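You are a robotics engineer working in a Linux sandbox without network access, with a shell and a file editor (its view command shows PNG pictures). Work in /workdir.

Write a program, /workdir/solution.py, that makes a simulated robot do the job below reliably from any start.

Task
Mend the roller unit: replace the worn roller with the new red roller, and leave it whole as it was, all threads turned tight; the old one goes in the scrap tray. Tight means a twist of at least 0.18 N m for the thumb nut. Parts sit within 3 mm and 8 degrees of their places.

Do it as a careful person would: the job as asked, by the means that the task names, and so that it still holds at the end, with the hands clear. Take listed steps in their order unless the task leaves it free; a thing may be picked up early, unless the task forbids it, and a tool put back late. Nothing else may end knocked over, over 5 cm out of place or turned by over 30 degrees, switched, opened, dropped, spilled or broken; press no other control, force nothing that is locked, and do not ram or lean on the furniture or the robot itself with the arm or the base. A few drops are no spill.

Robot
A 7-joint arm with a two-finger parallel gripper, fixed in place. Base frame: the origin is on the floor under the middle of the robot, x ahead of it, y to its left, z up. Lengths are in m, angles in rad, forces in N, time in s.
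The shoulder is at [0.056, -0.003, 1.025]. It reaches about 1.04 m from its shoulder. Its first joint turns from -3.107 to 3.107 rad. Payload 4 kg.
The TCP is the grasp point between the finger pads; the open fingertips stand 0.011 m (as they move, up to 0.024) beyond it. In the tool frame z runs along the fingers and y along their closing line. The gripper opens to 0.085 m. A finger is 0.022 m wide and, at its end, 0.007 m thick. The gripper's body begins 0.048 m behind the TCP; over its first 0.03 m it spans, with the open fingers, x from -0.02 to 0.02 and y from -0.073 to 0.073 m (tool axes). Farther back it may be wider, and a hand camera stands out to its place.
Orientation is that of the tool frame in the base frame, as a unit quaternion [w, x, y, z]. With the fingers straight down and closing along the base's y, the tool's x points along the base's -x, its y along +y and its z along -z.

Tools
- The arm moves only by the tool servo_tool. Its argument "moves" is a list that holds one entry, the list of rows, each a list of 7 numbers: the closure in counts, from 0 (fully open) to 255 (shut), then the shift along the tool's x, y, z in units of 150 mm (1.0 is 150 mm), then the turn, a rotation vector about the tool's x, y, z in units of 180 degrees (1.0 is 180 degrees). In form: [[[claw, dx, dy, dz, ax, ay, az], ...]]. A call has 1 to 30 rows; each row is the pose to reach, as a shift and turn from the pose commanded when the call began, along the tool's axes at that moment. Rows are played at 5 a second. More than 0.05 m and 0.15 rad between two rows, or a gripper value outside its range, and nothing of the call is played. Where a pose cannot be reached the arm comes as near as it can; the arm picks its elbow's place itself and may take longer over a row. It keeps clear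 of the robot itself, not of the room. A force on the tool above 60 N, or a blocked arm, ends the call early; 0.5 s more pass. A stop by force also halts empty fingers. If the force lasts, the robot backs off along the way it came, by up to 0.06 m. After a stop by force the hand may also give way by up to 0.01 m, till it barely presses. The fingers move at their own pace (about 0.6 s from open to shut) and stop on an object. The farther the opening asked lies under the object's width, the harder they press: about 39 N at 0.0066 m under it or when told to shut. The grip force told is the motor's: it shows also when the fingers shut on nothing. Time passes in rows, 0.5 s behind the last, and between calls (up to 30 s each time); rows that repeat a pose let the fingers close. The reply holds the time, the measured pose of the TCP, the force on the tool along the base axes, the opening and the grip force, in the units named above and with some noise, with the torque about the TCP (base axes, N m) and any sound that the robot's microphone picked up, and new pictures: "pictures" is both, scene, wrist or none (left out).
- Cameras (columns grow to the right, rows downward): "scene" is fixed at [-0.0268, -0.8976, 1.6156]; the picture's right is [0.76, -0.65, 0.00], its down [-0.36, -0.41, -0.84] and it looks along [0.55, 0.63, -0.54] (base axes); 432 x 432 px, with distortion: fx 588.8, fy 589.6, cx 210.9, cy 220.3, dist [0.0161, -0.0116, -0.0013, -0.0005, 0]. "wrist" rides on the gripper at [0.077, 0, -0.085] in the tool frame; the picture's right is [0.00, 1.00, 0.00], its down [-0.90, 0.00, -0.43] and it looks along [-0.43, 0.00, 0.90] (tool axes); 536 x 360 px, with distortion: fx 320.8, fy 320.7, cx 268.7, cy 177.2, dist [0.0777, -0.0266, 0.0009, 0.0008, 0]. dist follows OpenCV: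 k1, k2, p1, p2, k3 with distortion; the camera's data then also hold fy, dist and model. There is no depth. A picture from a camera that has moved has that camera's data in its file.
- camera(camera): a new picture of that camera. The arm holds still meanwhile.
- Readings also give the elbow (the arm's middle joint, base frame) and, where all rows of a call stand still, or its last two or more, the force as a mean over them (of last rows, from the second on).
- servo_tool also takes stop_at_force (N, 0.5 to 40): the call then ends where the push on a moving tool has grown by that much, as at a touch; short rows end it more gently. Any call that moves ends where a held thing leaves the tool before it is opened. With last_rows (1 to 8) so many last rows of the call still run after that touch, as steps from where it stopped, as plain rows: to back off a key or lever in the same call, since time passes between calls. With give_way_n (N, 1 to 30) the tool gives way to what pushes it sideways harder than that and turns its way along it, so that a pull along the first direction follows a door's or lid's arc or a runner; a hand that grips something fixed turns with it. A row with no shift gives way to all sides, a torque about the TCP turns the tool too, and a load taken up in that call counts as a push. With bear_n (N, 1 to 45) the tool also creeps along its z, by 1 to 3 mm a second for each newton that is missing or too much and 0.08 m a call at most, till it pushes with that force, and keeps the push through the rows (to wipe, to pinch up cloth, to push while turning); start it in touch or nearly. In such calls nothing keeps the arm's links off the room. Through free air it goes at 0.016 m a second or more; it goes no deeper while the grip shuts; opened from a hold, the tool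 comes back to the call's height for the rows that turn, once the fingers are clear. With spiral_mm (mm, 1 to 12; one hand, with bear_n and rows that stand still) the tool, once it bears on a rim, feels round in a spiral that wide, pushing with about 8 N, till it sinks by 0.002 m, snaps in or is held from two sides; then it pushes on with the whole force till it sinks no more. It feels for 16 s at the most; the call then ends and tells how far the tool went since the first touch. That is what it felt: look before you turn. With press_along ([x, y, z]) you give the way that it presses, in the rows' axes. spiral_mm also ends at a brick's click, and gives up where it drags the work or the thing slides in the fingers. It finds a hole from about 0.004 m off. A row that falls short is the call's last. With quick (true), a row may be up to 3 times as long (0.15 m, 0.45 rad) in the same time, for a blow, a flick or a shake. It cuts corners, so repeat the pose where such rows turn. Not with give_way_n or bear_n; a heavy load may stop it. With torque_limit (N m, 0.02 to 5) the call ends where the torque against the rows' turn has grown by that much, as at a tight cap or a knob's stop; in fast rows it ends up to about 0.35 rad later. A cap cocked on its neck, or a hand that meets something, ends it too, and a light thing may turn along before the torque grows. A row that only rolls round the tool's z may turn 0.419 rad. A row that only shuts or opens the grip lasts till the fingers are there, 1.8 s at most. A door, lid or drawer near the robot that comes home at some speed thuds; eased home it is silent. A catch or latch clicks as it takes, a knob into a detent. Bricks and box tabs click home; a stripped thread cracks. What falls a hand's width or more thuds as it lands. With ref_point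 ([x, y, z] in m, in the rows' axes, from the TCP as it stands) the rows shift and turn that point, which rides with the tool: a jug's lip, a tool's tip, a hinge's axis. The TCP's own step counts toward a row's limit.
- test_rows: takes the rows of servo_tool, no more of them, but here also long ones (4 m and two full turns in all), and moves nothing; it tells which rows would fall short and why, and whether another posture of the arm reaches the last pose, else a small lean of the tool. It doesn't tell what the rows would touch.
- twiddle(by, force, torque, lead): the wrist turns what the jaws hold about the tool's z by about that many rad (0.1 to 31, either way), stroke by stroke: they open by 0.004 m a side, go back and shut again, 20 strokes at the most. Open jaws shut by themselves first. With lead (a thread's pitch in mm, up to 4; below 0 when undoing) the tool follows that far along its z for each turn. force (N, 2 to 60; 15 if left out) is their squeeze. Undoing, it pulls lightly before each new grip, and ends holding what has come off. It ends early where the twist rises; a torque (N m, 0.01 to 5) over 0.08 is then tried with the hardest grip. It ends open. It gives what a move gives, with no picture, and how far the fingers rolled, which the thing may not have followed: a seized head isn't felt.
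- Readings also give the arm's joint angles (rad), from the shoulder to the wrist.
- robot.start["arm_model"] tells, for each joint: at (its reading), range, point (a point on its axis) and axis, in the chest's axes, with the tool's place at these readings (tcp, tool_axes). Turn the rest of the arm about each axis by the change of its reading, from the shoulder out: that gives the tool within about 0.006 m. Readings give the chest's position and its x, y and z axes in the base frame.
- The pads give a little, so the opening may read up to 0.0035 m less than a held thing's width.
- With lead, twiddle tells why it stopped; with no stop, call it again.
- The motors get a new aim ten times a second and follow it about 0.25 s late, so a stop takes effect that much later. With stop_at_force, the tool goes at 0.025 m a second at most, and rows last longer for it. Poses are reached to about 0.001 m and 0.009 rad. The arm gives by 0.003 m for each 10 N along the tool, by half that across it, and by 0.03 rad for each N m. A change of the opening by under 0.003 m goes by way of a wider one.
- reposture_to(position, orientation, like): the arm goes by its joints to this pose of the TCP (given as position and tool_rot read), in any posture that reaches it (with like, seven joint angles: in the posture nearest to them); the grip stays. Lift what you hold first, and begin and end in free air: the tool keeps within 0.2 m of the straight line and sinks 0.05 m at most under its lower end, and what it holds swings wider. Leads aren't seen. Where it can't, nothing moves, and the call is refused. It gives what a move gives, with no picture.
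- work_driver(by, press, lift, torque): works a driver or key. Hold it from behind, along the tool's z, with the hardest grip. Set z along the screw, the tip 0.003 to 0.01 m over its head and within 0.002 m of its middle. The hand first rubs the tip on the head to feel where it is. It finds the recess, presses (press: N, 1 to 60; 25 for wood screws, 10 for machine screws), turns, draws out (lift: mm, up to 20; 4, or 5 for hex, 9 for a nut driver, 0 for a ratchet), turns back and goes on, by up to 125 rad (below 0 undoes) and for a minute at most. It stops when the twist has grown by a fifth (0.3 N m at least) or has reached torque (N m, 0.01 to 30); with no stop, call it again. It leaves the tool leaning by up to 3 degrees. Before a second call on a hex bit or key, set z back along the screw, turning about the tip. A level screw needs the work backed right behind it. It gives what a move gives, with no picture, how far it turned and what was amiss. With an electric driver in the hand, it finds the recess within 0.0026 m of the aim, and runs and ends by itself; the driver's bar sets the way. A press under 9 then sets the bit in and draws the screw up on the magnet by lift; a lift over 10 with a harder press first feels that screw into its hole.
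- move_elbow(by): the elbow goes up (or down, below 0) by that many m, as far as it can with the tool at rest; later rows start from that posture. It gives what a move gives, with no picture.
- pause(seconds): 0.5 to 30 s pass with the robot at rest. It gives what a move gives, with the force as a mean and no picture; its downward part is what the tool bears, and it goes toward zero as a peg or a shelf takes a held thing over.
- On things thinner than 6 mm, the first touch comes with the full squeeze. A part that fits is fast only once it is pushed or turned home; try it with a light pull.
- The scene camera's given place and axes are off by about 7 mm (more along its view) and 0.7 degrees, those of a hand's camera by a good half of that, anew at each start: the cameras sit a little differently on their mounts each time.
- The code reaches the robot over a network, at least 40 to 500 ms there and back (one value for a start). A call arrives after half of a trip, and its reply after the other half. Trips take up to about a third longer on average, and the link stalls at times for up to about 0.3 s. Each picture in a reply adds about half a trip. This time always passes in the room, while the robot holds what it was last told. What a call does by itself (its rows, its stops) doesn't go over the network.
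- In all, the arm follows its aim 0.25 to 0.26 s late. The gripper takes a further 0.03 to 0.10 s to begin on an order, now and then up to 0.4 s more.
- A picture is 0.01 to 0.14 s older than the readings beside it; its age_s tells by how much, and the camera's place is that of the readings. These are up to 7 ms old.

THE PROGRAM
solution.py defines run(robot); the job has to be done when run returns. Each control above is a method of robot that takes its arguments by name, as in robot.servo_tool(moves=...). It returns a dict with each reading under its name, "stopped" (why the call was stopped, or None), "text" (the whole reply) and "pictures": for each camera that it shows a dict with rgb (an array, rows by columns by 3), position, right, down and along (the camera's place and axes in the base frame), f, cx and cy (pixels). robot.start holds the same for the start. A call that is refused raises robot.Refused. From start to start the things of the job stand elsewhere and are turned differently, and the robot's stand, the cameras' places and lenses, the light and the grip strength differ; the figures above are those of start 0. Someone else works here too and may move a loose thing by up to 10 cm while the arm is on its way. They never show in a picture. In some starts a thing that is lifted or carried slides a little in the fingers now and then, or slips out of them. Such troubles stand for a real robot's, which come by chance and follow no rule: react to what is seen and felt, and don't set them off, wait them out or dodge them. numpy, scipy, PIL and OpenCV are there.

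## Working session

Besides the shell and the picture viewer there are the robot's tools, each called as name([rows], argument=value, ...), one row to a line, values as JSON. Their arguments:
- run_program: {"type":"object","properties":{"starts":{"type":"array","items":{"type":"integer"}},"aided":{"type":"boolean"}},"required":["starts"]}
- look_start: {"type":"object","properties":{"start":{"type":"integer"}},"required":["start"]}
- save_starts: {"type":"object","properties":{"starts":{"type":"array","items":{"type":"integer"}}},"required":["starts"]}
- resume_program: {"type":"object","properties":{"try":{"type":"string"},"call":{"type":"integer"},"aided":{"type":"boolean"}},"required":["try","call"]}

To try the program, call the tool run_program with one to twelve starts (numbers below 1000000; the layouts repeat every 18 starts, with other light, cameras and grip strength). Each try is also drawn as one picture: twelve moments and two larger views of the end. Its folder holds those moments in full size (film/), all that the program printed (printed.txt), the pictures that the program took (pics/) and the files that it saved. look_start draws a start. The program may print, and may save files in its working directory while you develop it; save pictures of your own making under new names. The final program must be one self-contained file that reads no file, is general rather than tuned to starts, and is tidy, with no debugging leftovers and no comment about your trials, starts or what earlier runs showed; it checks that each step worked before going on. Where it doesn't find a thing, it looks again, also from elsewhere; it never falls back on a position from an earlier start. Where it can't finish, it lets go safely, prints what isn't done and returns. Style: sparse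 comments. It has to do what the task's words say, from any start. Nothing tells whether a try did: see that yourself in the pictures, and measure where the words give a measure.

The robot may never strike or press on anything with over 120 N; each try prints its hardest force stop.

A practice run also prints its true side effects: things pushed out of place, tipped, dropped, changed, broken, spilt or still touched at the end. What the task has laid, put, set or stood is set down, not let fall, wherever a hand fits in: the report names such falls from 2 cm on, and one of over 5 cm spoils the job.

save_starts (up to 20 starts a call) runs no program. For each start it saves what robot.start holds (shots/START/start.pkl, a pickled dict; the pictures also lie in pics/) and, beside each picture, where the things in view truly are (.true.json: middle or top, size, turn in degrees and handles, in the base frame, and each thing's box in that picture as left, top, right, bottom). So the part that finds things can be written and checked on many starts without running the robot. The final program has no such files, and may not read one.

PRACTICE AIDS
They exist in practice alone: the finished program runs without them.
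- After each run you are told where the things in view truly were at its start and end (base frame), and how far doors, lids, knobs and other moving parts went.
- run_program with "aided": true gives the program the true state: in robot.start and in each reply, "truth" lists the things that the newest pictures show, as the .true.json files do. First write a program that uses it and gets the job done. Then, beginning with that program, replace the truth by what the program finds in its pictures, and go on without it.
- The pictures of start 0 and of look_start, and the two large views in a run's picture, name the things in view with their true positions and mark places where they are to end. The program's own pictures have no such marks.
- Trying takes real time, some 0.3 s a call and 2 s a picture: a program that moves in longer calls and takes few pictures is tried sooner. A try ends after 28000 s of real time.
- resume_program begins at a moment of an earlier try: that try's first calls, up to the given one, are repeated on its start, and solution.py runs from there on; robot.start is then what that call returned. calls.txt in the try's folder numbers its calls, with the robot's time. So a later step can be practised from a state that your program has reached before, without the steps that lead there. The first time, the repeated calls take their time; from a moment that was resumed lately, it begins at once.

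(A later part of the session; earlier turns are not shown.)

```bash
cd /workdir; ls; ls dev dev/src; wc -l dev/src/*.py; cat dev/build.sh; cat dev/src/0_head.py dev/src/1_view.py
```

```text
dev
pics
runs
shots
solution.py
start0
dev:
base.py
build.sh
e1.py
e2.py
e3.py
e4.py
e5.py
e6.py
ed.py
harness.py
lg.sh
mk.sh
mk2.sh
mock.py
mock2.py
mont.py
mounts.pkl
mounts2.pkl
p0_head.py
p1_view.py
src
t1.py
t2.py
t3.py
t4.py
t5.py
t6.py
t7.py
t8.py
t9.py
tools.py
u1.py
u2.py
u3.py
u4.py
units.pkl

dev/src:
0_head.py
1_view.py
2_parts.py
3_arm.py
4_bench.py
5_job.py
  164 dev/src/0_head.py
  165 dev/src/1_view.py
  243 dev/src/2_parts.py
  136 dev/src/3_arm.py
   59 dev/src/4_bench.py
  673 dev/src/5_job.py
 1440 total
#!/bin/bash
cd /workdir; cat dev/src/*.py "$@" > solution.py; python3 -c "import ast;ast.parse(open('/workdir/solution.py').read())" && wc -l solution.py
"""Replace the worn roller of the roller unit.

The unit is stripped onto the bench and built up again in the leaflet's order.
Parts are found by fitting their outlines to pictures of the hand camera, whose
mounting error is measured on the unit itself.
"""
from dataclasses import dataclass, replace
from functools import cache
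from itertools import product
from typing import Callable

import cv2
import numpy as np
from scipy.optimize import least_squares
from scipy.spatial.transform import Rotation

PI = np.pi
UP = np.array([0.0, 0.0, 1.0])


class Trouble(Exception):
    """The job cannot go on."""


class Mishap(Trouble):
    """A step went wrong and may be tried again."""


class Slip(Mishap):
    """The held part has left the fingers."""


# ---------------------------------------------------------------- geometry

def vec(*values):
    return np.array(values, float)


def norm(v):
    return np.linalg.norm(v, axis=-1)


def turn(rotvec):
    return cv2.Rodrigues(np.asarray(rotvec, float))[0]


def spin(angle):
    return turn(UP * angle)


def rotvec_of(matrix):
    return Rotation.from_matrix(matrix).as_rotvec()


def wrap(angle, period=2 * PI):
    return (angle + period / 2) % period - period / 2


def lattice(radius, step):
    """Level offsets within a radius, the nearest first."""
    ticks = step * np.arange(-int(radius / step), int(radius / step) + 1)
    points = np.stack(np.meshgrid(ticks, ticks, [0.0]), -1).reshape(-1, 3)
    points = points[norm(points) <= radius]
    return points[np.argsort(norm(points), kind="stable")]


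@dataclass
class Pose:
    p: np.ndarray
    R: np.ndarray

    def out(self, local):
        return np.asarray(local) @ self.R.T + self.p

    def into(self, world):
        return (np.asarray(world) - self.p) @ self.R

    def __mul__(self, other):
        return Pose(self.out(other.p), self.R @ other.R)

    def inverse(self):
        return Pose(-self.p @ self.R, self.R.T)

    def shifted(self, shift):
        return Pose(self.p + shift, self.R)

    def way_to(self, other, step):
        """Poses up to the other one, at most this angle apart."""
        angles = rotvec_of(self.R.T @ other.R)
        shares = np.linspace(0, 1, 2 + int(norm(angles) / step))[1:]
        return [Pose(self.p + k * (other.p - self.p), self.R @ turn(k * angles)) for k in shares]

    @property
    def heading(self):
        return float(np.arctan2(self.R[1, 0], self.R[0, 0]))


class Box:
    def __init__(self, frame, low, high):
        low, high = vec(*low), vec(*high)
        self.pose, self.half = Pose(frame.out((low + high) / 2), frame.R), np.abs(high - low) / 2
        self.top = self.pose.p[2] + np.abs(frame.R[2]) @ self.half

    def distance(self, points):
        d = np.abs(self.pose.into(points)) - self.half
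        return norm(np.maximum(d, 0)) + np.minimum(d.max(-1), 0)

    def plan_distance(self, points):
        return self.distance(points + (self.pose.p[2] - points[..., 2:]) * UP)

    def hides(self, eye, points):
        a = self.pose.into(eye)
        d = self.pose.into(points) - a + 1e-12
        t0, t1 = (-self.half - a) / d, (self.half - a) / d
        enter, leave = np.minimum(t0, t1).max(-1), np.maximum(t0, t1).min(-1)
        return (enter < leave) & (leave > 0) & (enter < 1 - 0.002 / norm(d))

    def points(self, step):
        ticks = [np.linspace(-h, h, 2 + int(2 * h / step)) for h in self.half]
        return self.pose.out(np.stack(np.meshgrid(*ticks), -1).reshape(-1, 3))


def block(half_x, half_y, height, x=0.0, y=0.0):
    return (x - half_x, y - half_y, 0.0), (x + half_x, y + half_y, height)


# ---------------------------------------------------------------- the hand

WIDEST = 0.0855
ORIGIN = Pose(np.zeros(3), np.eye(3))


def tool_axes(yaw, pitch=0.0):
    """Fingers down. At yaw 0 they close along y; pitch lifts the camera's side."""
    return spin(yaw) @ turn([0, pitch, 0]) @ np.diag([-1.0, 1.0, -1.0])


def yaw_of(axes):
    return float(np.arctan2(-axes[0, 1], axes[1, 1]))


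def fingertip(gap):
    """How far the fingertips stand beyond the TCP."""
    return float(np.interp(gap, [0, 0.016, 0.032, 0.045, 0.057, 0.07, 0.085],
                           [0.024, 0.0242, 0.0233, 0.0218, 0.0198, 0.0165, 0.011]))


@cache
def hand_points(gap):
    """Points that fill the fingers, gripper, wrist and camera, in the tool frame."""
    h, tip = gap / 2, fingertip(gap)
    # z, inner y, outer y, half thickness
    sections = np.array([(-0.25, 0, 0.047, 0.047), (-0.1, 0, 0.066, 0.04),
                         (-0.063, 0, 0.064 + h / 5, 0.038), (-0.048, 0, 0.05 + h / 1.8, 0.02),
                         (tip - 0.047, h, h + 0.031, 0.02), (tip - 0.037, h, h + 0.017, 0.011),
                         (tip - 0.008, h, h + 0.012, 0.011), (tip, h, h + 0.0075, 0.011)])
    points = [Box(ORIGIN, (0.04, -0.045, -0.11), (0.1, 0.045, -0.07)).points(0.02)]
    for z in np.r_[-0.25:-0.1:0.03, sections[1:, 0], tip - vec(0.004, 0.015, 0.025, 0.054)]:
        inner, outer, thick = (np.interp(z, sections[:, 0], column) for column in sections.T[1:])
        x, y = np.linspace(-thick, thick, 3 + int(thick / 0.005)), np.linspace(inner, outer, 3 + int(thick / 0.007))
        points.append(np.stack(np.meshgrid(x, np.r_[y, -y], z), -1).reshape(-1, 3))
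    return np.vstack(points)


# ---------------------------------------------------------------- pictures

def sample(image, uv):
    flat = np.ascontiguousarray(uv, np.float32).reshape(-1, 2)
    padded = np.zeros((len(flat) // 4096 + 1) * 8192, np.float32).reshape(-1, 2)
    padded[:len(flat)] = flat
    values = cv2.remap(image, padded.reshape(-1, 4096, 2), None, cv2.INTER_LINEAR)
    return values.reshape(len(padded), -1)[:len(flat)].reshape(uv.shape[:-1] + image.shape[2:])


def camera_pose(picture):
    u, _, vt = np.linalg.svd(np.array([picture[k] for k in ("right", "down", "along")], float).T)
    return Pose(vec(*picture["position"]), u @ vt)


class View:
    """A picture of the hand camera; eye is that camera's pose in the tool frame."""

    def __init__(self, picture, tool, gap, eye):
        rgb = picture["rgb"].astype(np.float32)
        self.focal = vec(picture["f"], picture.get("fy", picture["f"]))
        self.centre = vec(picture["cx"], picture["cy"])
        self.dist = vec(*picture.get("dist", np.zeros(5)))
        self.cam = self.given = tool * eye
        tone = cv2.GaussianBlur(np.sqrt(rgb + 4) * 16, (0, 0), 0.7)
        self.gx = cv2.Scharr(tone, cv2.CV_32F, 1, 0) / 32
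        self.gy = cv2.Scharr(tone, cv2.CV_32F, 0, 1) / 32
        xx, yy, xy = (self.gx ** 2).mean(2), (self.gy ** 2).mean(2), (self.gx * self.gy).mean(2)
        self.grain = max(0.8, 3 * float(np.sqrt(np.percentile(xx + yy, 35))))
        self.slant = np.dstack([xx - yy, 2 * xy]) / (xx + yy + self.grain ** 2)[..., None]
        fingers = self.finger_mask(rgb.shape[:2], tool, gap)
        self.open = np.pad(1 - fingers[3:-3, 3:-3], 3).astype(np.float32)
        self.colour = self.classify(rgb, fingers > 0)

    def finger_mask(self, shape, tool, gap):
        mask, half, tip = np.zeros(shape, np.uint8), gap / 2, fingertip(gap)
        links = ((0.0115, 0.008, 0.0), (0.009, 0.016, 0.006), (0.016, 0.03, 0.04), (0.02, 0.045, 0.055))
        for side, (thick, outer, back) in product((-1, 1), links):
            link = Box(tool, (-thick, side * half, -0.06), (thick, side * (half + outer), tip - back))
            cv2.fillConvexPoly(mask, cv2.convexHull(self.project(link.points(0.01)).round().astype(np.int32)), 1)
        return mask

    def classify(self, rgb, fingers):
        tone = np.log(cv2.GaussianBlur(rgb, (0, 0), 1.0) + 6)
        # The fingers are a neutral grey: they give the white balance.
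        tone -= np.median(tone[fingers] - tone[fingers][:, 1:2], axis=0)
        r, g, b = tone.transpose(2, 0, 1)
        green = (g - r > 0.07) & (g - b > 0.04) & (g - (r + b) / 2 > 0.08)
        level = np.median(g[green] if green.any() else g)
        masks = {"bench": green & (g > level - 0.75),
                 "yellow": (g - b > 0.6) & (r - g > 0) & (r - g < 0.45) & (r > level - 0.35),
                 "red": (r - g > 0.65) & (g - b < 0.33),
                 "blue": (b - r > 0.45) & (b - g > 0.15),
                 "brown": (r - g > 0.2) & (r - g < 0.65) & (g - b > 0.12) & (g - b < 0.55)}
        masks["grey"] = ~(masks["bench"] | masks["yellow"] | masks["red"] | masks["blue"])
        masks["black"] = masks["grey"] & (g < level - 0.1)
        return {name: mask * self.open for name, mask in masks.items()}

    def correct(self, mount):
        self.cam = self.given * Pose(mount[:3], turn(mount[3:]))

    def project(self, points):
        c = self.cam.into(points)
        depth = np.maximum(c[..., 2], 1e-3)
        x, y = np.clip(c[..., 0] / depth, -1.3, 1.3), np.clip(c[..., 1] / depth, -1.0, 1.0)
        k1, k2, p1, p2, k3 = self.dist
        r2 = x * x + y * y
        k = 1 + r2 * (k1 + r2 * (k2 + r2 * k3))
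        return np.stack([x * k + 2 * p1 * x * y + p2 * (r2 + 2 * x * x),
                         y * k + p1 * (r2 + 2 * y * y) + 2 * p2 * x * y], -1) * self.focal + self.centre

    def sees(self, points, blockers=()):
        seen = sample(self.open, self.project(points)) > 0.9
        for blocker in blockers:
            seen &= ~blocker.hides(self.cam.p, points)
        return seen

    def share(self, colour, points):
        """How much of the points (last axis but one) has the colour; little if few are in view."""
        uv = self.project(points)
        seen = np.maximum(sample(self.open, uv).mean(-1), 0.5)
        return sample(self.colour[colour], uv).mean(-1) / seen

    def normals(self, points, tangents):
        uv = self.project(points)
        t = self.project(points + tangents * 1e-4) - uv
        t /= norm(t)[..., None] + 1e-12
        return uv, np.stack([-t[..., 1], t[..., 0]], -1)

    def agreement(self, uv, n):
        """Per point, near 1 where the picture has an edge with this normal."""
        s = sample(self.slant, uv)
        return s[..., 0] * (n[..., 0] ** 2 - n[..., 1] ** 2) + s[..., 1] * 2 * n[..., 0] * n[..., 1]

    def find_edges(self, uv, n, reach):
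        """The nearest clear edge across each outline point: pixel, normal, weight."""
        steps = np.arange(-reach - 0.5, reach + 0.6, 0.25)
        grid = uv[:, None] + steps[None, :, None] * n[:, None]
        gx, gy, nx, ny = sample(self.gx, grid), sample(self.gy, grid), n[:, None, 0:1], n[:, None, 1:2]
        across = ((gx * nx + gy * ny) ** 2).mean(-1)
        along = ((gy * nx - gx * ny) ** 2).mean(-1)
        strength = np.sqrt(across)
        inner = strength[:, 1:-1]
        peak = (inner >= strength[:, :-2]) & (inner > strength[:, 2:]) & (across > 3 * along)[:, 1:-1]
        clear = inner / (inner + 2 * self.grain)
        merit = peak * (inner > 0.7 * self.grain) * clear * np.exp(-0.5 * (steps[1:-1] / reach) ** 2)
        row, best = np.arange(len(uv)), merit.argmax(1) + 1
        a, b, c = (strength[row, best + k] for k in (-1, 0, 1))
        shift = steps[best] + 0.25 * np.clip((a - c) / (2 * (a - 2 * b + c) - 1e-9), -0.5, 0.5)
        return uv + shift[:, None] * n, n, (merit.max(1) > 0) * clear[row, best - 1]

    def trace(self, outline, pose, blockers=()):
        """The outline's visible points in the part's frame, with their pixels and normals."""
        edges = outline(pose.into(self.cam.p))
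        edges = edges[self.sees(pose.out(edges[:, :3]), blockers)]
        return edges[:, :3], *self.normals(pose.out(edges[:, :3]), edges[:, 3:] @ pose.R.T)

    def support(self, outline, pose, blockers=()):
        points, uv, n = self.trace(outline, pose, blockers)
        return float(self.agreement(uv, n).sum()) / max(len(points), 50)

    def align(self, outline, pose, shifts, turns=(0.0,), blockers=()):
        """The best support among these shifts and turns about the vertical, and its pose."""
        best = (0.0, pose)
        for angle in turns:
            turned = Pose(pose.p, spin(angle) @ pose.R)
            points, _, n = self.trace(outline, turned, blockers)
            if len(points) >= 30:
                some = np.linspace(0, len(points) - 1, min(len(points), 120)).astype(int)
                scores = self.agreement(self.project(turned.out(points[some]) + shifts[:, None]), n[some]).mean(1)
                if scores.max() > best[0]:
                    best = (float(scores.max()), turned.shifted(shifts[scores.argmax()]))
        return best


def fit(views, outline, pose, freedom, axes=np.eye(3), blockers=(), reaches=(3, 2, 1.5), mount=None):
    """Move a pose onto the pictures' edges, along and about the axes as far as freedom allows.

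    A correction of the camera's mount, if given, is refined in place along with it."""
    spread = np.r_[freedom, [0.004] * 3 + [0.01] * 3 if mount is not None else []]

    def moved(x):
        d = x * spread
        if mount is not None:
            mount[:] = d[6:]
            for view in views:
                view.correct(mount)
        return Pose(pose.p + axes @ d[:3], turn(axes @ d[3:6]) @ pose.R)

    def misfit(x, found, scale):
        now, errors = moved(x), [x]
        for view, points, pixels, normals, weight in found:
            off = ((view.project(now.out(points)) - pixels) * normals).sum(1) / scale
            errors.append(weight * np.sign(off) * np.sqrt(np.log1p(off ** 2)))
        return np.concatenate(errors)

    x = np.r_[np.zeros(6), mount / spread[6:] if mount is not None else []]
    for reach in reaches:
        now = moved(x)
        traces = [(view, *view.trace(outline, now, blockers)) for view in views]
        found = [(view, points, *view.find_edges(uv, n, reach)) for view, points, uv, n in traces if len(points)]
        x = least_squares(misfit, x, args=(found, reach / 4), max_nfev=20).x
    return moved(x)
```

```bash
cd /workdir; cat dev/src/2_parts.py dev/src/3_arm.py
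```

```text
# ---------------------------------------------------------------- the parts
# An outline gives the edges that an eye sees, as rows of point and tangent. It is
# in the part's frame: origin in the middle of the foot, x along the length.

def circle(radius, z, x=0.0, y=0.0):
    a = np.linspace(0, 2 * PI, max(12, int(2 * PI * radius / 0.0012)), endpoint=False)
    c, s = np.cos(a), np.sin(a)
    return np.c_[x + radius * c, y + radius * s, z + 0 * a, -s, c, 0 * a]


def line(a, b, step=0.003):
    a, b = vec(*a), vec(*b)
    n = max(2, int(norm(b - a) / step))
    return np.c_[a + np.outer((np.arange(n) + 0.5) / n, b - a), np.tile((b - a) / norm(b - a), (n, 1))]


def slab(half_x, half_y, low, high, eye):
    """The lower edge of a side that faces the eye, else the upper."""
    edges = []
    for sign in (-1, 1):
        z = low if sign * eye[1] > half_y else high
        edges.append(line((-half_x, sign * half_y, z), (half_x, sign * half_y, z)))
        z = low if sign * eye[0] > half_x else high
        edges.append(line((sign * half_x, -half_y, z), (sign * half_x, half_y, z), 0.0015))
    return np.vstack(edges)


def tube(radius, rings, low, high, eye):
    edges = []
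    for z, facing in ((high, eye[2] > high), (low, eye[2] < low)):
        rim = circle(radius, z)
        edges += [rim, *(circle(r, z) for r in rings)] if facing else [rim[rim[:, :2] @ eye[:2] > radius ** 2]]
    distance = norm(eye[:2])
    if distance > 1.5 * radius:
        for side in (-1, 1):
            a = np.arctan2(eye[1], eye[0]) + side * np.arccos(radius / distance)
            x, y = radius * np.cos(a), radius * np.sin(a)
            edges.append(line((x, y, low), (x, y, high), 0.0018))
    return np.vstack(edges)


def nut_outline(eye):
    if eye[2] > 0:
        return tube(0.0135, [0.0033], 0.005, 0.017, eye)
    return np.vstack([tube(0.0135, [], 0.005, 0.017, eye), circle(0.0088, 0), circle(0.0033, 0)])


def sleeve_outline(eye):
    bevel = circle(0.0068, 0.014)
    facing = (bevel[:, :2] @ eye[:2] > 0) & (eye[2] > 0.05)
    return np.vstack([tube(0.008, [0.0033], 0.0012, 0.0133, eye), bevel[facing]])


def collar_outline(eye):
    return tube(0.009, [0.0047], 0.0012, 0.0083, eye)


def roller_outline(eye):
    return tube(0.0158, [0.0075, 0.0046], 0, 0.05, eye)


def guard_outline(eye):
    handle = slab(HANDLE, 0.006, 0.005, 0.019, eye)
    holes = [circle(0.0036, 0.004, x) for x in STUDS]
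    return np.vstack([slab(0.102, 0.017, 0, 0.004, eye), handle[handle[:, 3] == 0], *holes])


def plate_outline(eye):
    flange = slab(0.102, 0.028, 0, 0.005, eye)
    lips = [line((-0.05, y, 0.0165), (0.05, y, 0.0165)) for y in (-0.028, 0.028)]
    holes = [circle(0.0046, 0.005, x) for x in SHAFTS] + [circle(0.0036, 0.005, x) for x in STUDS]
    return np.vstack([flange[np.abs(flange[:, 0]) > 0.06], *lips, *holes])


def tray_outline(eye):
    rim = slab(0.07, 0.055, 0.038, 0.038, eye)
    return rim[(np.abs(rim[:, 0]) < 0.06) | (np.abs(rim[:, 1]) < 0.045)]


def unit_outline(eye):
    """The whole unit: guard, tops of the nuts, and the washers of the base."""
    guard = slab(0.102, 0.017, 0.105, 0.109, eye)
    nuts = [circle(r, 0.126, x) for r, x in product((0.0135, 0.0032), STUDS)]
    washers = np.vstack([circle(0.0077, 0.007, x, y) for x, y in product((-0.118, 0.118), (-0.026, 0.026))])
    tower = Box(ORIGIN, *block(0.105, 0.031, 0.126))
    return np.vstack([guard[np.abs(guard[:, 0]) < 0.068], *nuts, washers[~tower.hides(eye, washers[:, :3])]])


@dataclass(eq=False)
class Part:
    name: str
    colour: str
    outline: Callable
    size: tuple             # half length, half width, height
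    middle: float           # height of the middle of its bulk
    width: float = 0.0      # where it is gripped
    tips: float = 0.0       # fingertips above its foot when it is gripped
    seat: float = 0.0       # its foot above the bench when it is fitted
    station: float = 0.0    # its place along the unit
    berth: tuple = ()       # where it best waits, in the unit's frame
    blocks: tuple = ()
    pose: Pose = None
    lost: bool = False

    @property
    def round(self):
        return self.size[0] == self.size[1]

    @property
    def is_nut(self):
        return self.outline is nut_outline

    @property
    def upright(self):
        return self.pose.R[2, 2] > 0.9

    @property
    def lying(self):
        return abs(self.pose.R[2, 2]) < 0.5

    def boxes(self, pose):
        return [Box(pose, *corners) for corners in self.blocks or [block(*self.size)]]

    def points(self, pose):
        return np.vstack([box.points(0.01) for box in self.boxes(pose)])

    def underside(self, pose):
        return self.points(pose)[:, 2].min()

    def contour(self, margin):
        """Points around the level section through its middle, this far outside of it."""
        x, y = self.size[0] + margin, self.size[1] + margin
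        if self.round:
            return circle(x, 0)[::2, :3]
        corners = [(x, y, 0), (-x, y, 0), (-x, -y, 0), (x, -y, 0)]
        return np.vstack([line(corners[k - 1], corners[k], 0.012)[:, :3] for k in range(4)])

    def rests(self):
        """The ways it can rest: its axes, and the height of its middle."""
        if not self.round:
            return [(np.eye(3), self.middle)]
        sides = np.arange(0, 2 * PI if self.is_nut else PI, PI / 16)
        rests = [(np.eye(3), self.middle)] + [(spin(a) @ turn([PI / 2, 0, 0]), self.size[0]) for a in sides]
        return rests + [(turn([PI, 0, 0]), self.size[2] - self.middle)] * self.is_nut


STUDS, STUD_TOP = (0.088, -0.088), 0.119
SHAFTS, SHAFT_TOP = (0.044, 0.0, -0.044), 0.094
THREAD_PITCH, THREAD_LENGTH = 0.001, 0.0065
BASE = block(0.129, 0.038, 0.007)
FRAME = [BASE, block(0.102, 0.028, 0.026),
         *(block(0.007, 0.007, 0.013, x, y) for x, y in product((-0.118, 0.118), (-0.026, 0.026))),
         *(block(0.006, 0.006, 0.086, x) for x in STUDS), *(block(0.003, 0.003, STUD_TOP, x) for x in STUDS),
         *(block(0.004, 0.004, SHAFT_TOP, x) for x in SHAFTS)]
HANDLE = 0.0375         # half the length of the guard's handle
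TRAY_FLOOR = 0.004

NUT = Part("thumb nut", "black", nut_outline, (0.0135, 0.0135, 0.017), 0.011, 0.027, 0.0045, 0.109)
SLEEVE = Part("spacer sleeve", "grey", sleeve_outline, (0.008, 0.008, 0.014), 0.007, 0.016, 0.0025, 0.091)
COLLAR = Part("thrust collar", "blue", collar_outline, (0.009, 0.009, 0.009), 0.0045, 0.018, 0.002, 0.076)
ROLLER = Part("red roller", "red", roller_outline, (0.016, 0.016, 0.05), 0.025, 0.032, 0.027, 0.026)
GUARD = Part("finger guard", "yellow", guard_outline, (0.102, 0.017, 0.02), 0.003, 0.016, 0.0065, 0.105,
             blocks=(block(0.102, 0.017, 0.004), block(HANDLE, 0.008, 0.02)))
PLATE = Part("top plate", "grey", plate_outline, (0.102, 0.028, 0.017), 0.004, 0.056, 0.0025, 0.086,
             blocks=(block(0.102, 0.028, 0.005), *(block(0.05, 0.0015, 0.017, 0, y) for y in (-0.0265, 0.0265))))
TRAY = Part("scrap tray", "grey", tray_outline, (0.07, 0.055, 0.038), 0.019,
            blocks=(block(0.067, 0.052, TRAY_FLOOR), *(block(0.002, 0.055, 0.038, x) for x in (-0.068, 0.068)),
                    *(block(0.07, 0.002, 0.038, 0, y) for y in (-0.053, 0.053))))


@dataclass
class Grasp:
    pose: Pose
    width: float
    opening: float
    room: float = 0.0

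    @classmethod
    def of(cls, part, pose, yaw, pitch=0.0, width=None, spare=0.014, higher=0.0):
        width = width or part.width
        axes, tip, slant = tool_axes(yaw, pitch), fingertip(width), abs(np.sin(pitch))
        if pose.R[2, 2] > 0.9:
            ahead, depth = 0.0, 0.006
            pinch = pose.p + UP * (part.tips + higher + 0.011 * slant + depth * np.cos(pitch))
        else:
            height = part.size[0] if abs(pose.R[2, 2]) < 0.5 else part.size[2] / 2
            ahead = -0.002 * np.sign(pitch)
            depth = min(0.014, (height - 0.0015 - higher - (0.011 - abs(ahead)) * slant) / np.cos(pitch))
            pinch = vec(*pose.out(UP * part.middle)[:2], part.underside(pose) + height)
        return cls(Pose(pinch - axes @ vec(ahead, 0, tip - depth), axes), width, min(width + spare, WIDEST))

    def points(self):
        return self.pose.out(hand_points(self.opening))

    def is_like(self, other):
        return norm(self.pose.p - other.pose.p) < 0.01 and norm(rotvec_of(self.pose.R.T @ other.pose.R)) < 0.2


SLIDING = (0.003, 0.003, 1e-5, 1e-5, 1e-5, 0.1)


def evidence(view, part, pose, blockers=()):
    """Edge support for a part in this pose, less where its colour is missing."""
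    if any(box.distance(pose.out(UP * part.middle)) < 0.3 * min(part.size) for box in blockers if part.round):
        return 0.0
    inside = part.contour(-0.003) + UP * (part.size[2] if part.round and pose.R[2, 2] > 0.9 else part.middle)
    tint = min(1.0, float(view.share(part.colour, pose.out(inside))) / 0.4)
    return view.support(part.outline, pose, blockers) * tint


def sightings(view, part, places, step, blockers=()):
    """Poses in which the picture shows a part resting at about one of the places, the likeliest first."""
    inside, outside, guesses = part.contour(-0.7 * min(step, 0.004)), part.contour(step), []
    for height in {height for _, height in part.rests()}:
        middles = places + UP * height
        middles = middles[view.share(part.colour, middles[:, None] + lattice(0.008, 0.004)) > 0.2]
        middles = middles[view.sees(middles, blockers)]
        if part.round:
            middles = middles[view.share(part.colour, middles[:, None] + inside) > 0.3]
            guesses += [(0, middle, axes) for middle in middles for axes, h in part.rests() if h == height]
            continue
        for axes in map(spin, np.arange(0, PI, step / part.size[0])):
            merit = view.share(part.colour, middles[:, None] + inside @ axes.T)
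            good = np.flatnonzero(merit > 0.6)
            merit = merit[good] - 0.6 * view.share(part.colour, middles[good, None] + outside @ axes.T)
            guesses += [(m, middles[k], axes) for m, k in zip(merit, good) if m > 0.5]
    if not part.round:
        guesses = sorted(guesses, key=lambda guess: -guess[0])[:24]
    pixel = (view.cam.p[2] - places[0, 2]) / view.focal[0] if guesses else 1.0
    shifts = lattice(step * (0.72 if part.round else 1.3), 1.5 * pixel)
    turns = (0.0,) if part.round else np.linspace(-0.5, 0.5, 5) * step / part.size[0]
    rough = [view.align(part.outline, Pose(middle - axes[:, 2] * part.middle, axes), shifts, turns)
             for _, middle, axes in guesses]
    found = []
    for score, pose in sorted(rough, key=lambda item: -item[0]):
        if score < 0.25 or len(found) == 8:
            break
        if all(norm(pose.p - other.p) > 0.006 or pose.R[:, 2] @ other.R[:, 2] < 0.7 for _, other in found):
            pose = fit([view], part.outline, pose, SLIDING, blockers=blockers)
            found.append((evidence(view, part, pose, blockers), pose))
    return sorted(found, key=lambda item: -item[0])


# ---------------------------------------------------------------- the arm

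SHUT = 0.0
SWING = 1.9     # how far the wrist turns either way from its middle with the elbow at rest


class Arm:
    """Moves are paths of states: position, unwrapped yaw, and tilt from the vertical."""

    def __init__(self, robot):
        self.robot = robot
        model = robot.start["arm_model"]
        shoulder, elbow, wrist = np.array(model["point"])[1::2]
        self.shoulder = shoulder + robot.start["chest position"]
        self.reach = norm(elbow - shoulder) + norm(wrist - elbow) - 0.008
        self.hand_length = norm(wrist - model["tcp"])
        self.holding = 0.0
        self.read(robot.start)
        self.opening = self.gap
        self.eye = self.pose.inverse() * camera_pose(robot.start["pictures"]["wrist"])

    def read(self, reply):
        w, x, y, z = reply["tool_rot"]
        self.reply, self.gap = reply, reply["finger_gap"]
        self.pose = self.aim = Pose(vec(*reply["position"]), Rotation.from_quat([x, y, z, w]).as_matrix())
        self.now = self.state(self.pose, reply["joint angles"][6])
        if self.holding and (self.gap < 0.4 * self.holding or "left the tool" in str(reply.get("stopped"))):
            self.holding = 0.0
            raise Slip("it slipped out of the fingers")
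        return reply.get("stopped")

    def middle_yaw(self, position):
        x, y, _ = position - self.shoulder
        return PI + np.arctan2(y, x)

    def state(self, pose, wrist=0.0):
        near = self.middle_yaw(pose.p) + wrist
        yaw = near + wrap(yaw_of(pose.R) - near)
        return np.r_[pose.p, yaw, rotvec_of(tool_axes(yaw).T @ pose.R)]

    @staticmethod
    def pose_of(state):
        return Pose(state[:3], tool_axes(state[3]) @ turn(state[4:]))

    def stretch(self, pose):
        return norm(pose.out(-UP * self.hand_length) - self.shoulder) / self.reach

    def reaches(self, pose):
        return (self.stretch(pose) <= 1 and norm((pose.p - self.shoulder)[:2]) > 0.24
                and abs(wrap(yaw_of(pose.R) - self.middle_yaw(pose.p))) < 2.6)

    def leaned(self, pose):
        """The pose, with the fingers pointing outwards as far as it takes to reach it."""
        axis = spin(self.middle_yaw(pose.p))[:, 1]
        for angle in np.arange(0, 0.8, 0.01):
            lean = Pose(pose.p, turn(axis * angle) @ pose.R)
            if self.stretch(lean) <= 1:
                break
        return lean

    def play(self, steps, **options):
        """Steps are poses in the frame of the last aim."""
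        claw = float(np.clip(255 * (1 - self.opening / WIDEST), 0, 255))
        rows = [[claw, *map(float, shift / 0.15), *map(float, angles / PI)] for shift, angles in steps]
        aim = self.aim * Pose(steps[-1][0], turn(steps[-1][1]))
        stopped = self.read(self.robot.servo_tool(moves=[rows], **options))
        # The arm misses each aim a little differently, so the aim is followed rather than read.
        miss = aim.inverse() * self.pose
        if not stopped and "bear_n" not in options and norm(miss.p) < 0.003 and norm(rotvec_of(miss.R)) < 0.02:
            trust = 0.4 * np.any(steps)
            self.aim = aim * Pose(trust * miss.p, turn(trust * rotvec_of(miss.R)))
        return stopped

    def stay(self, count=1, **options):
        return self.play([(np.zeros(3), np.zeros(3))] * count, **options)

    def follow(self, states, step=0.025, **options):
        """Returns why the arm stopped early, if it did."""
        path = [self.pose]
        for a, b in zip([self.now, *states], states):
            count = np.ceil(max(1, norm(b[:3] - a[:3]) / step, norm(b[3:] - a[3:]) / 0.12))
            for state in np.linspace(a, b, int(count) + 1)[1:]:
                pose = self.leaned(self.pose_of(state))
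                path += path[-1].way_to(pose, 0.125)
        for first in range(1, len(path), 24):
            poses = path[first:first + 24]
            steps = [self.aim.inverse() * pose for pose in poses]
            stopped = self.play([(s.p, rotvec_of(s.R)) for s in steps], **options)
            if stopped:
                return stopped
            if norm(self.pose.p - poses[-1].p) > 0.008 or norm(rotvec_of(self.pose.R.T @ poses[-1].R)) > 0.03:
                raise Mishap("the arm falls short")
        return None

    def feel(self, goal, force, step=0.002):
        """Move till the goal or a touch; True at a touch."""
        return bool(self.follow([self.state(goal, self.now[3] - self.middle_yaw(goal.p))], step, stop_at_force=force))

    def rise(self, height):
        self.feel(self.pose.shifted(UP * height), 20, 0.005)

    def settle(self, goal):
        for _ in range(3):
            if norm(self.pose.p - goal.p) < 0.0008 and norm(rotvec_of(self.pose.R.T @ goal.R)) < 0.008:
                return
            if self.follow([self.state(goal)], 0.01):
                raise Mishap("the hand met something")

    def fingers(self, opening):
        self.holding = 0.0
        if opening != self.opening:
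            self.opening = opening
            self.stay(2)

    def roll(self, yaw, opening, rise=0.0, **options):
        """Set the fingers, then turn them to this yaw about their own axis."""
        shares = np.linspace(0, 1, 2 + int(abs(yaw - self.now[3]) / 0.41))[int(opening == self.opening):]
        self.opening = opening
        return self.play([(-UP * rise * k, UP * (self.now[3] - yaw) * k) for k in shares], **options)

    def look(self):
        self.stay(pictures="wrist")
        return View(self.reply["pictures"]["wrist"], self.pose, self.gap, self.eye)

    def unfold(self, position):
        """Take up the working posture: elbow up, with the wrist free to turn either way."""
        x, y, z, w = Rotation.from_matrix(tool_axes(PI / 2)).as_quat()
        self.read(self.robot.reposture_to(position=list(position), orientation=[float(q) for q in (w, x, y, z)],
                                          like=[0.0, 0.3, 0.0, 1.3, 0.0, 1.5, -1.57]))

    def twiddle(self, **options):
        stopped = self.read(self.robot.twiddle(**options))
        self.opening = self.gap
        return stopped
```

```bash
cd /workdir; cat dev/src/4_bench.py
```

```text
# ---------------------------------------------------------------- the bench

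class Bench:
    """What stands where. Ground never seen as bare bench counts as a steep, high obstacle."""

    CELL = 0.004

    def __init__(self, level):
        self.level = level
        self.unit = None
        self.parts = []
        self.fixed = []
        self.cells = np.stack(np.meshgrid(np.arange(0.1, 1.2, self.CELL), np.arange(-0.8, 0.8, self.CELL), [0.0],
                                          indexing="ij"), -1)[:, :, 0]
        self.inland = np.full(self.cells.shape[:2], -1.0, np.float32)

    def chart(self, views):
        points = self.cells + UP * self.level
        bare = np.max([sample(view.colour["bench"], view.project(points)) for view in views], axis=0) > 0.9
        for box in self.obstacles():
            bare |= box.plan_distance(points) < 0.025
        bare = cv2.medianBlur(bare.astype(np.uint8), 5)
        self.inland = self.CELL * (cv2.distanceTransform(1 - bare, cv2.DIST_L2, 5)
                                   - cv2.distanceTransform(bare, cv2.DIST_L2, 5))

    def bare_around(self, points):
        """How far the known bench reaches around each point; below 0 off it."""
        return -sample(self.inland, (points[..., 1::-1] - self.cells[0, 0, 1::-1]) / self.CELL)

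    def obstacles(self, without=None):
        placed = [part for part in self.parts if part is not without and part.pose and not part.lost]
        return self.fixed + [box for part in placed for box in part.boxes(part.pose)]

    def headroom(self, points, margin, obstacles):
        """The least height of the points above whatever stands within the margin of them."""
        ground = self.level + np.clip(4 * (margin - self.bare_around(points)), 0, 0.29)
        for box in obstacles:
            near = (points[..., 2] < box.top + 0.05) & (norm((points - box.pose.p)[..., :2]) < norm(box.half) + margin)
            near[near] = box.plan_distance(points[near]) < margin
            ground[near] = np.maximum(ground[near], box.top)
        return (points[..., 2] - ground).min(-1)

    def places(self, part, near, radius, step):
        """Where the part could rest: on the bench, or on any broad flat top."""
        obstacles = self.obstacles(part)
        grid = lattice(radius, step) + vec(near[0], near[1], self.level)
        places = [grid[self.bare_around(grid) > -0.01]]
        for box in obstacles:
            if part.round and box.half[0] > 0.05 and box.half[1] > 0.015:
                places.append(grid[box.plan_distance(grid) < 0] + UP * (box.top - self.level))
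        places = np.vstack(places)
        for box in obstacles:
            places = places[box.distance(places + UP * 0.003) > 0.002]
        return places

    def seat(self, part):
        return self.unit * Pose(vec(part.station, 0, part.seat), np.eye(3))
```

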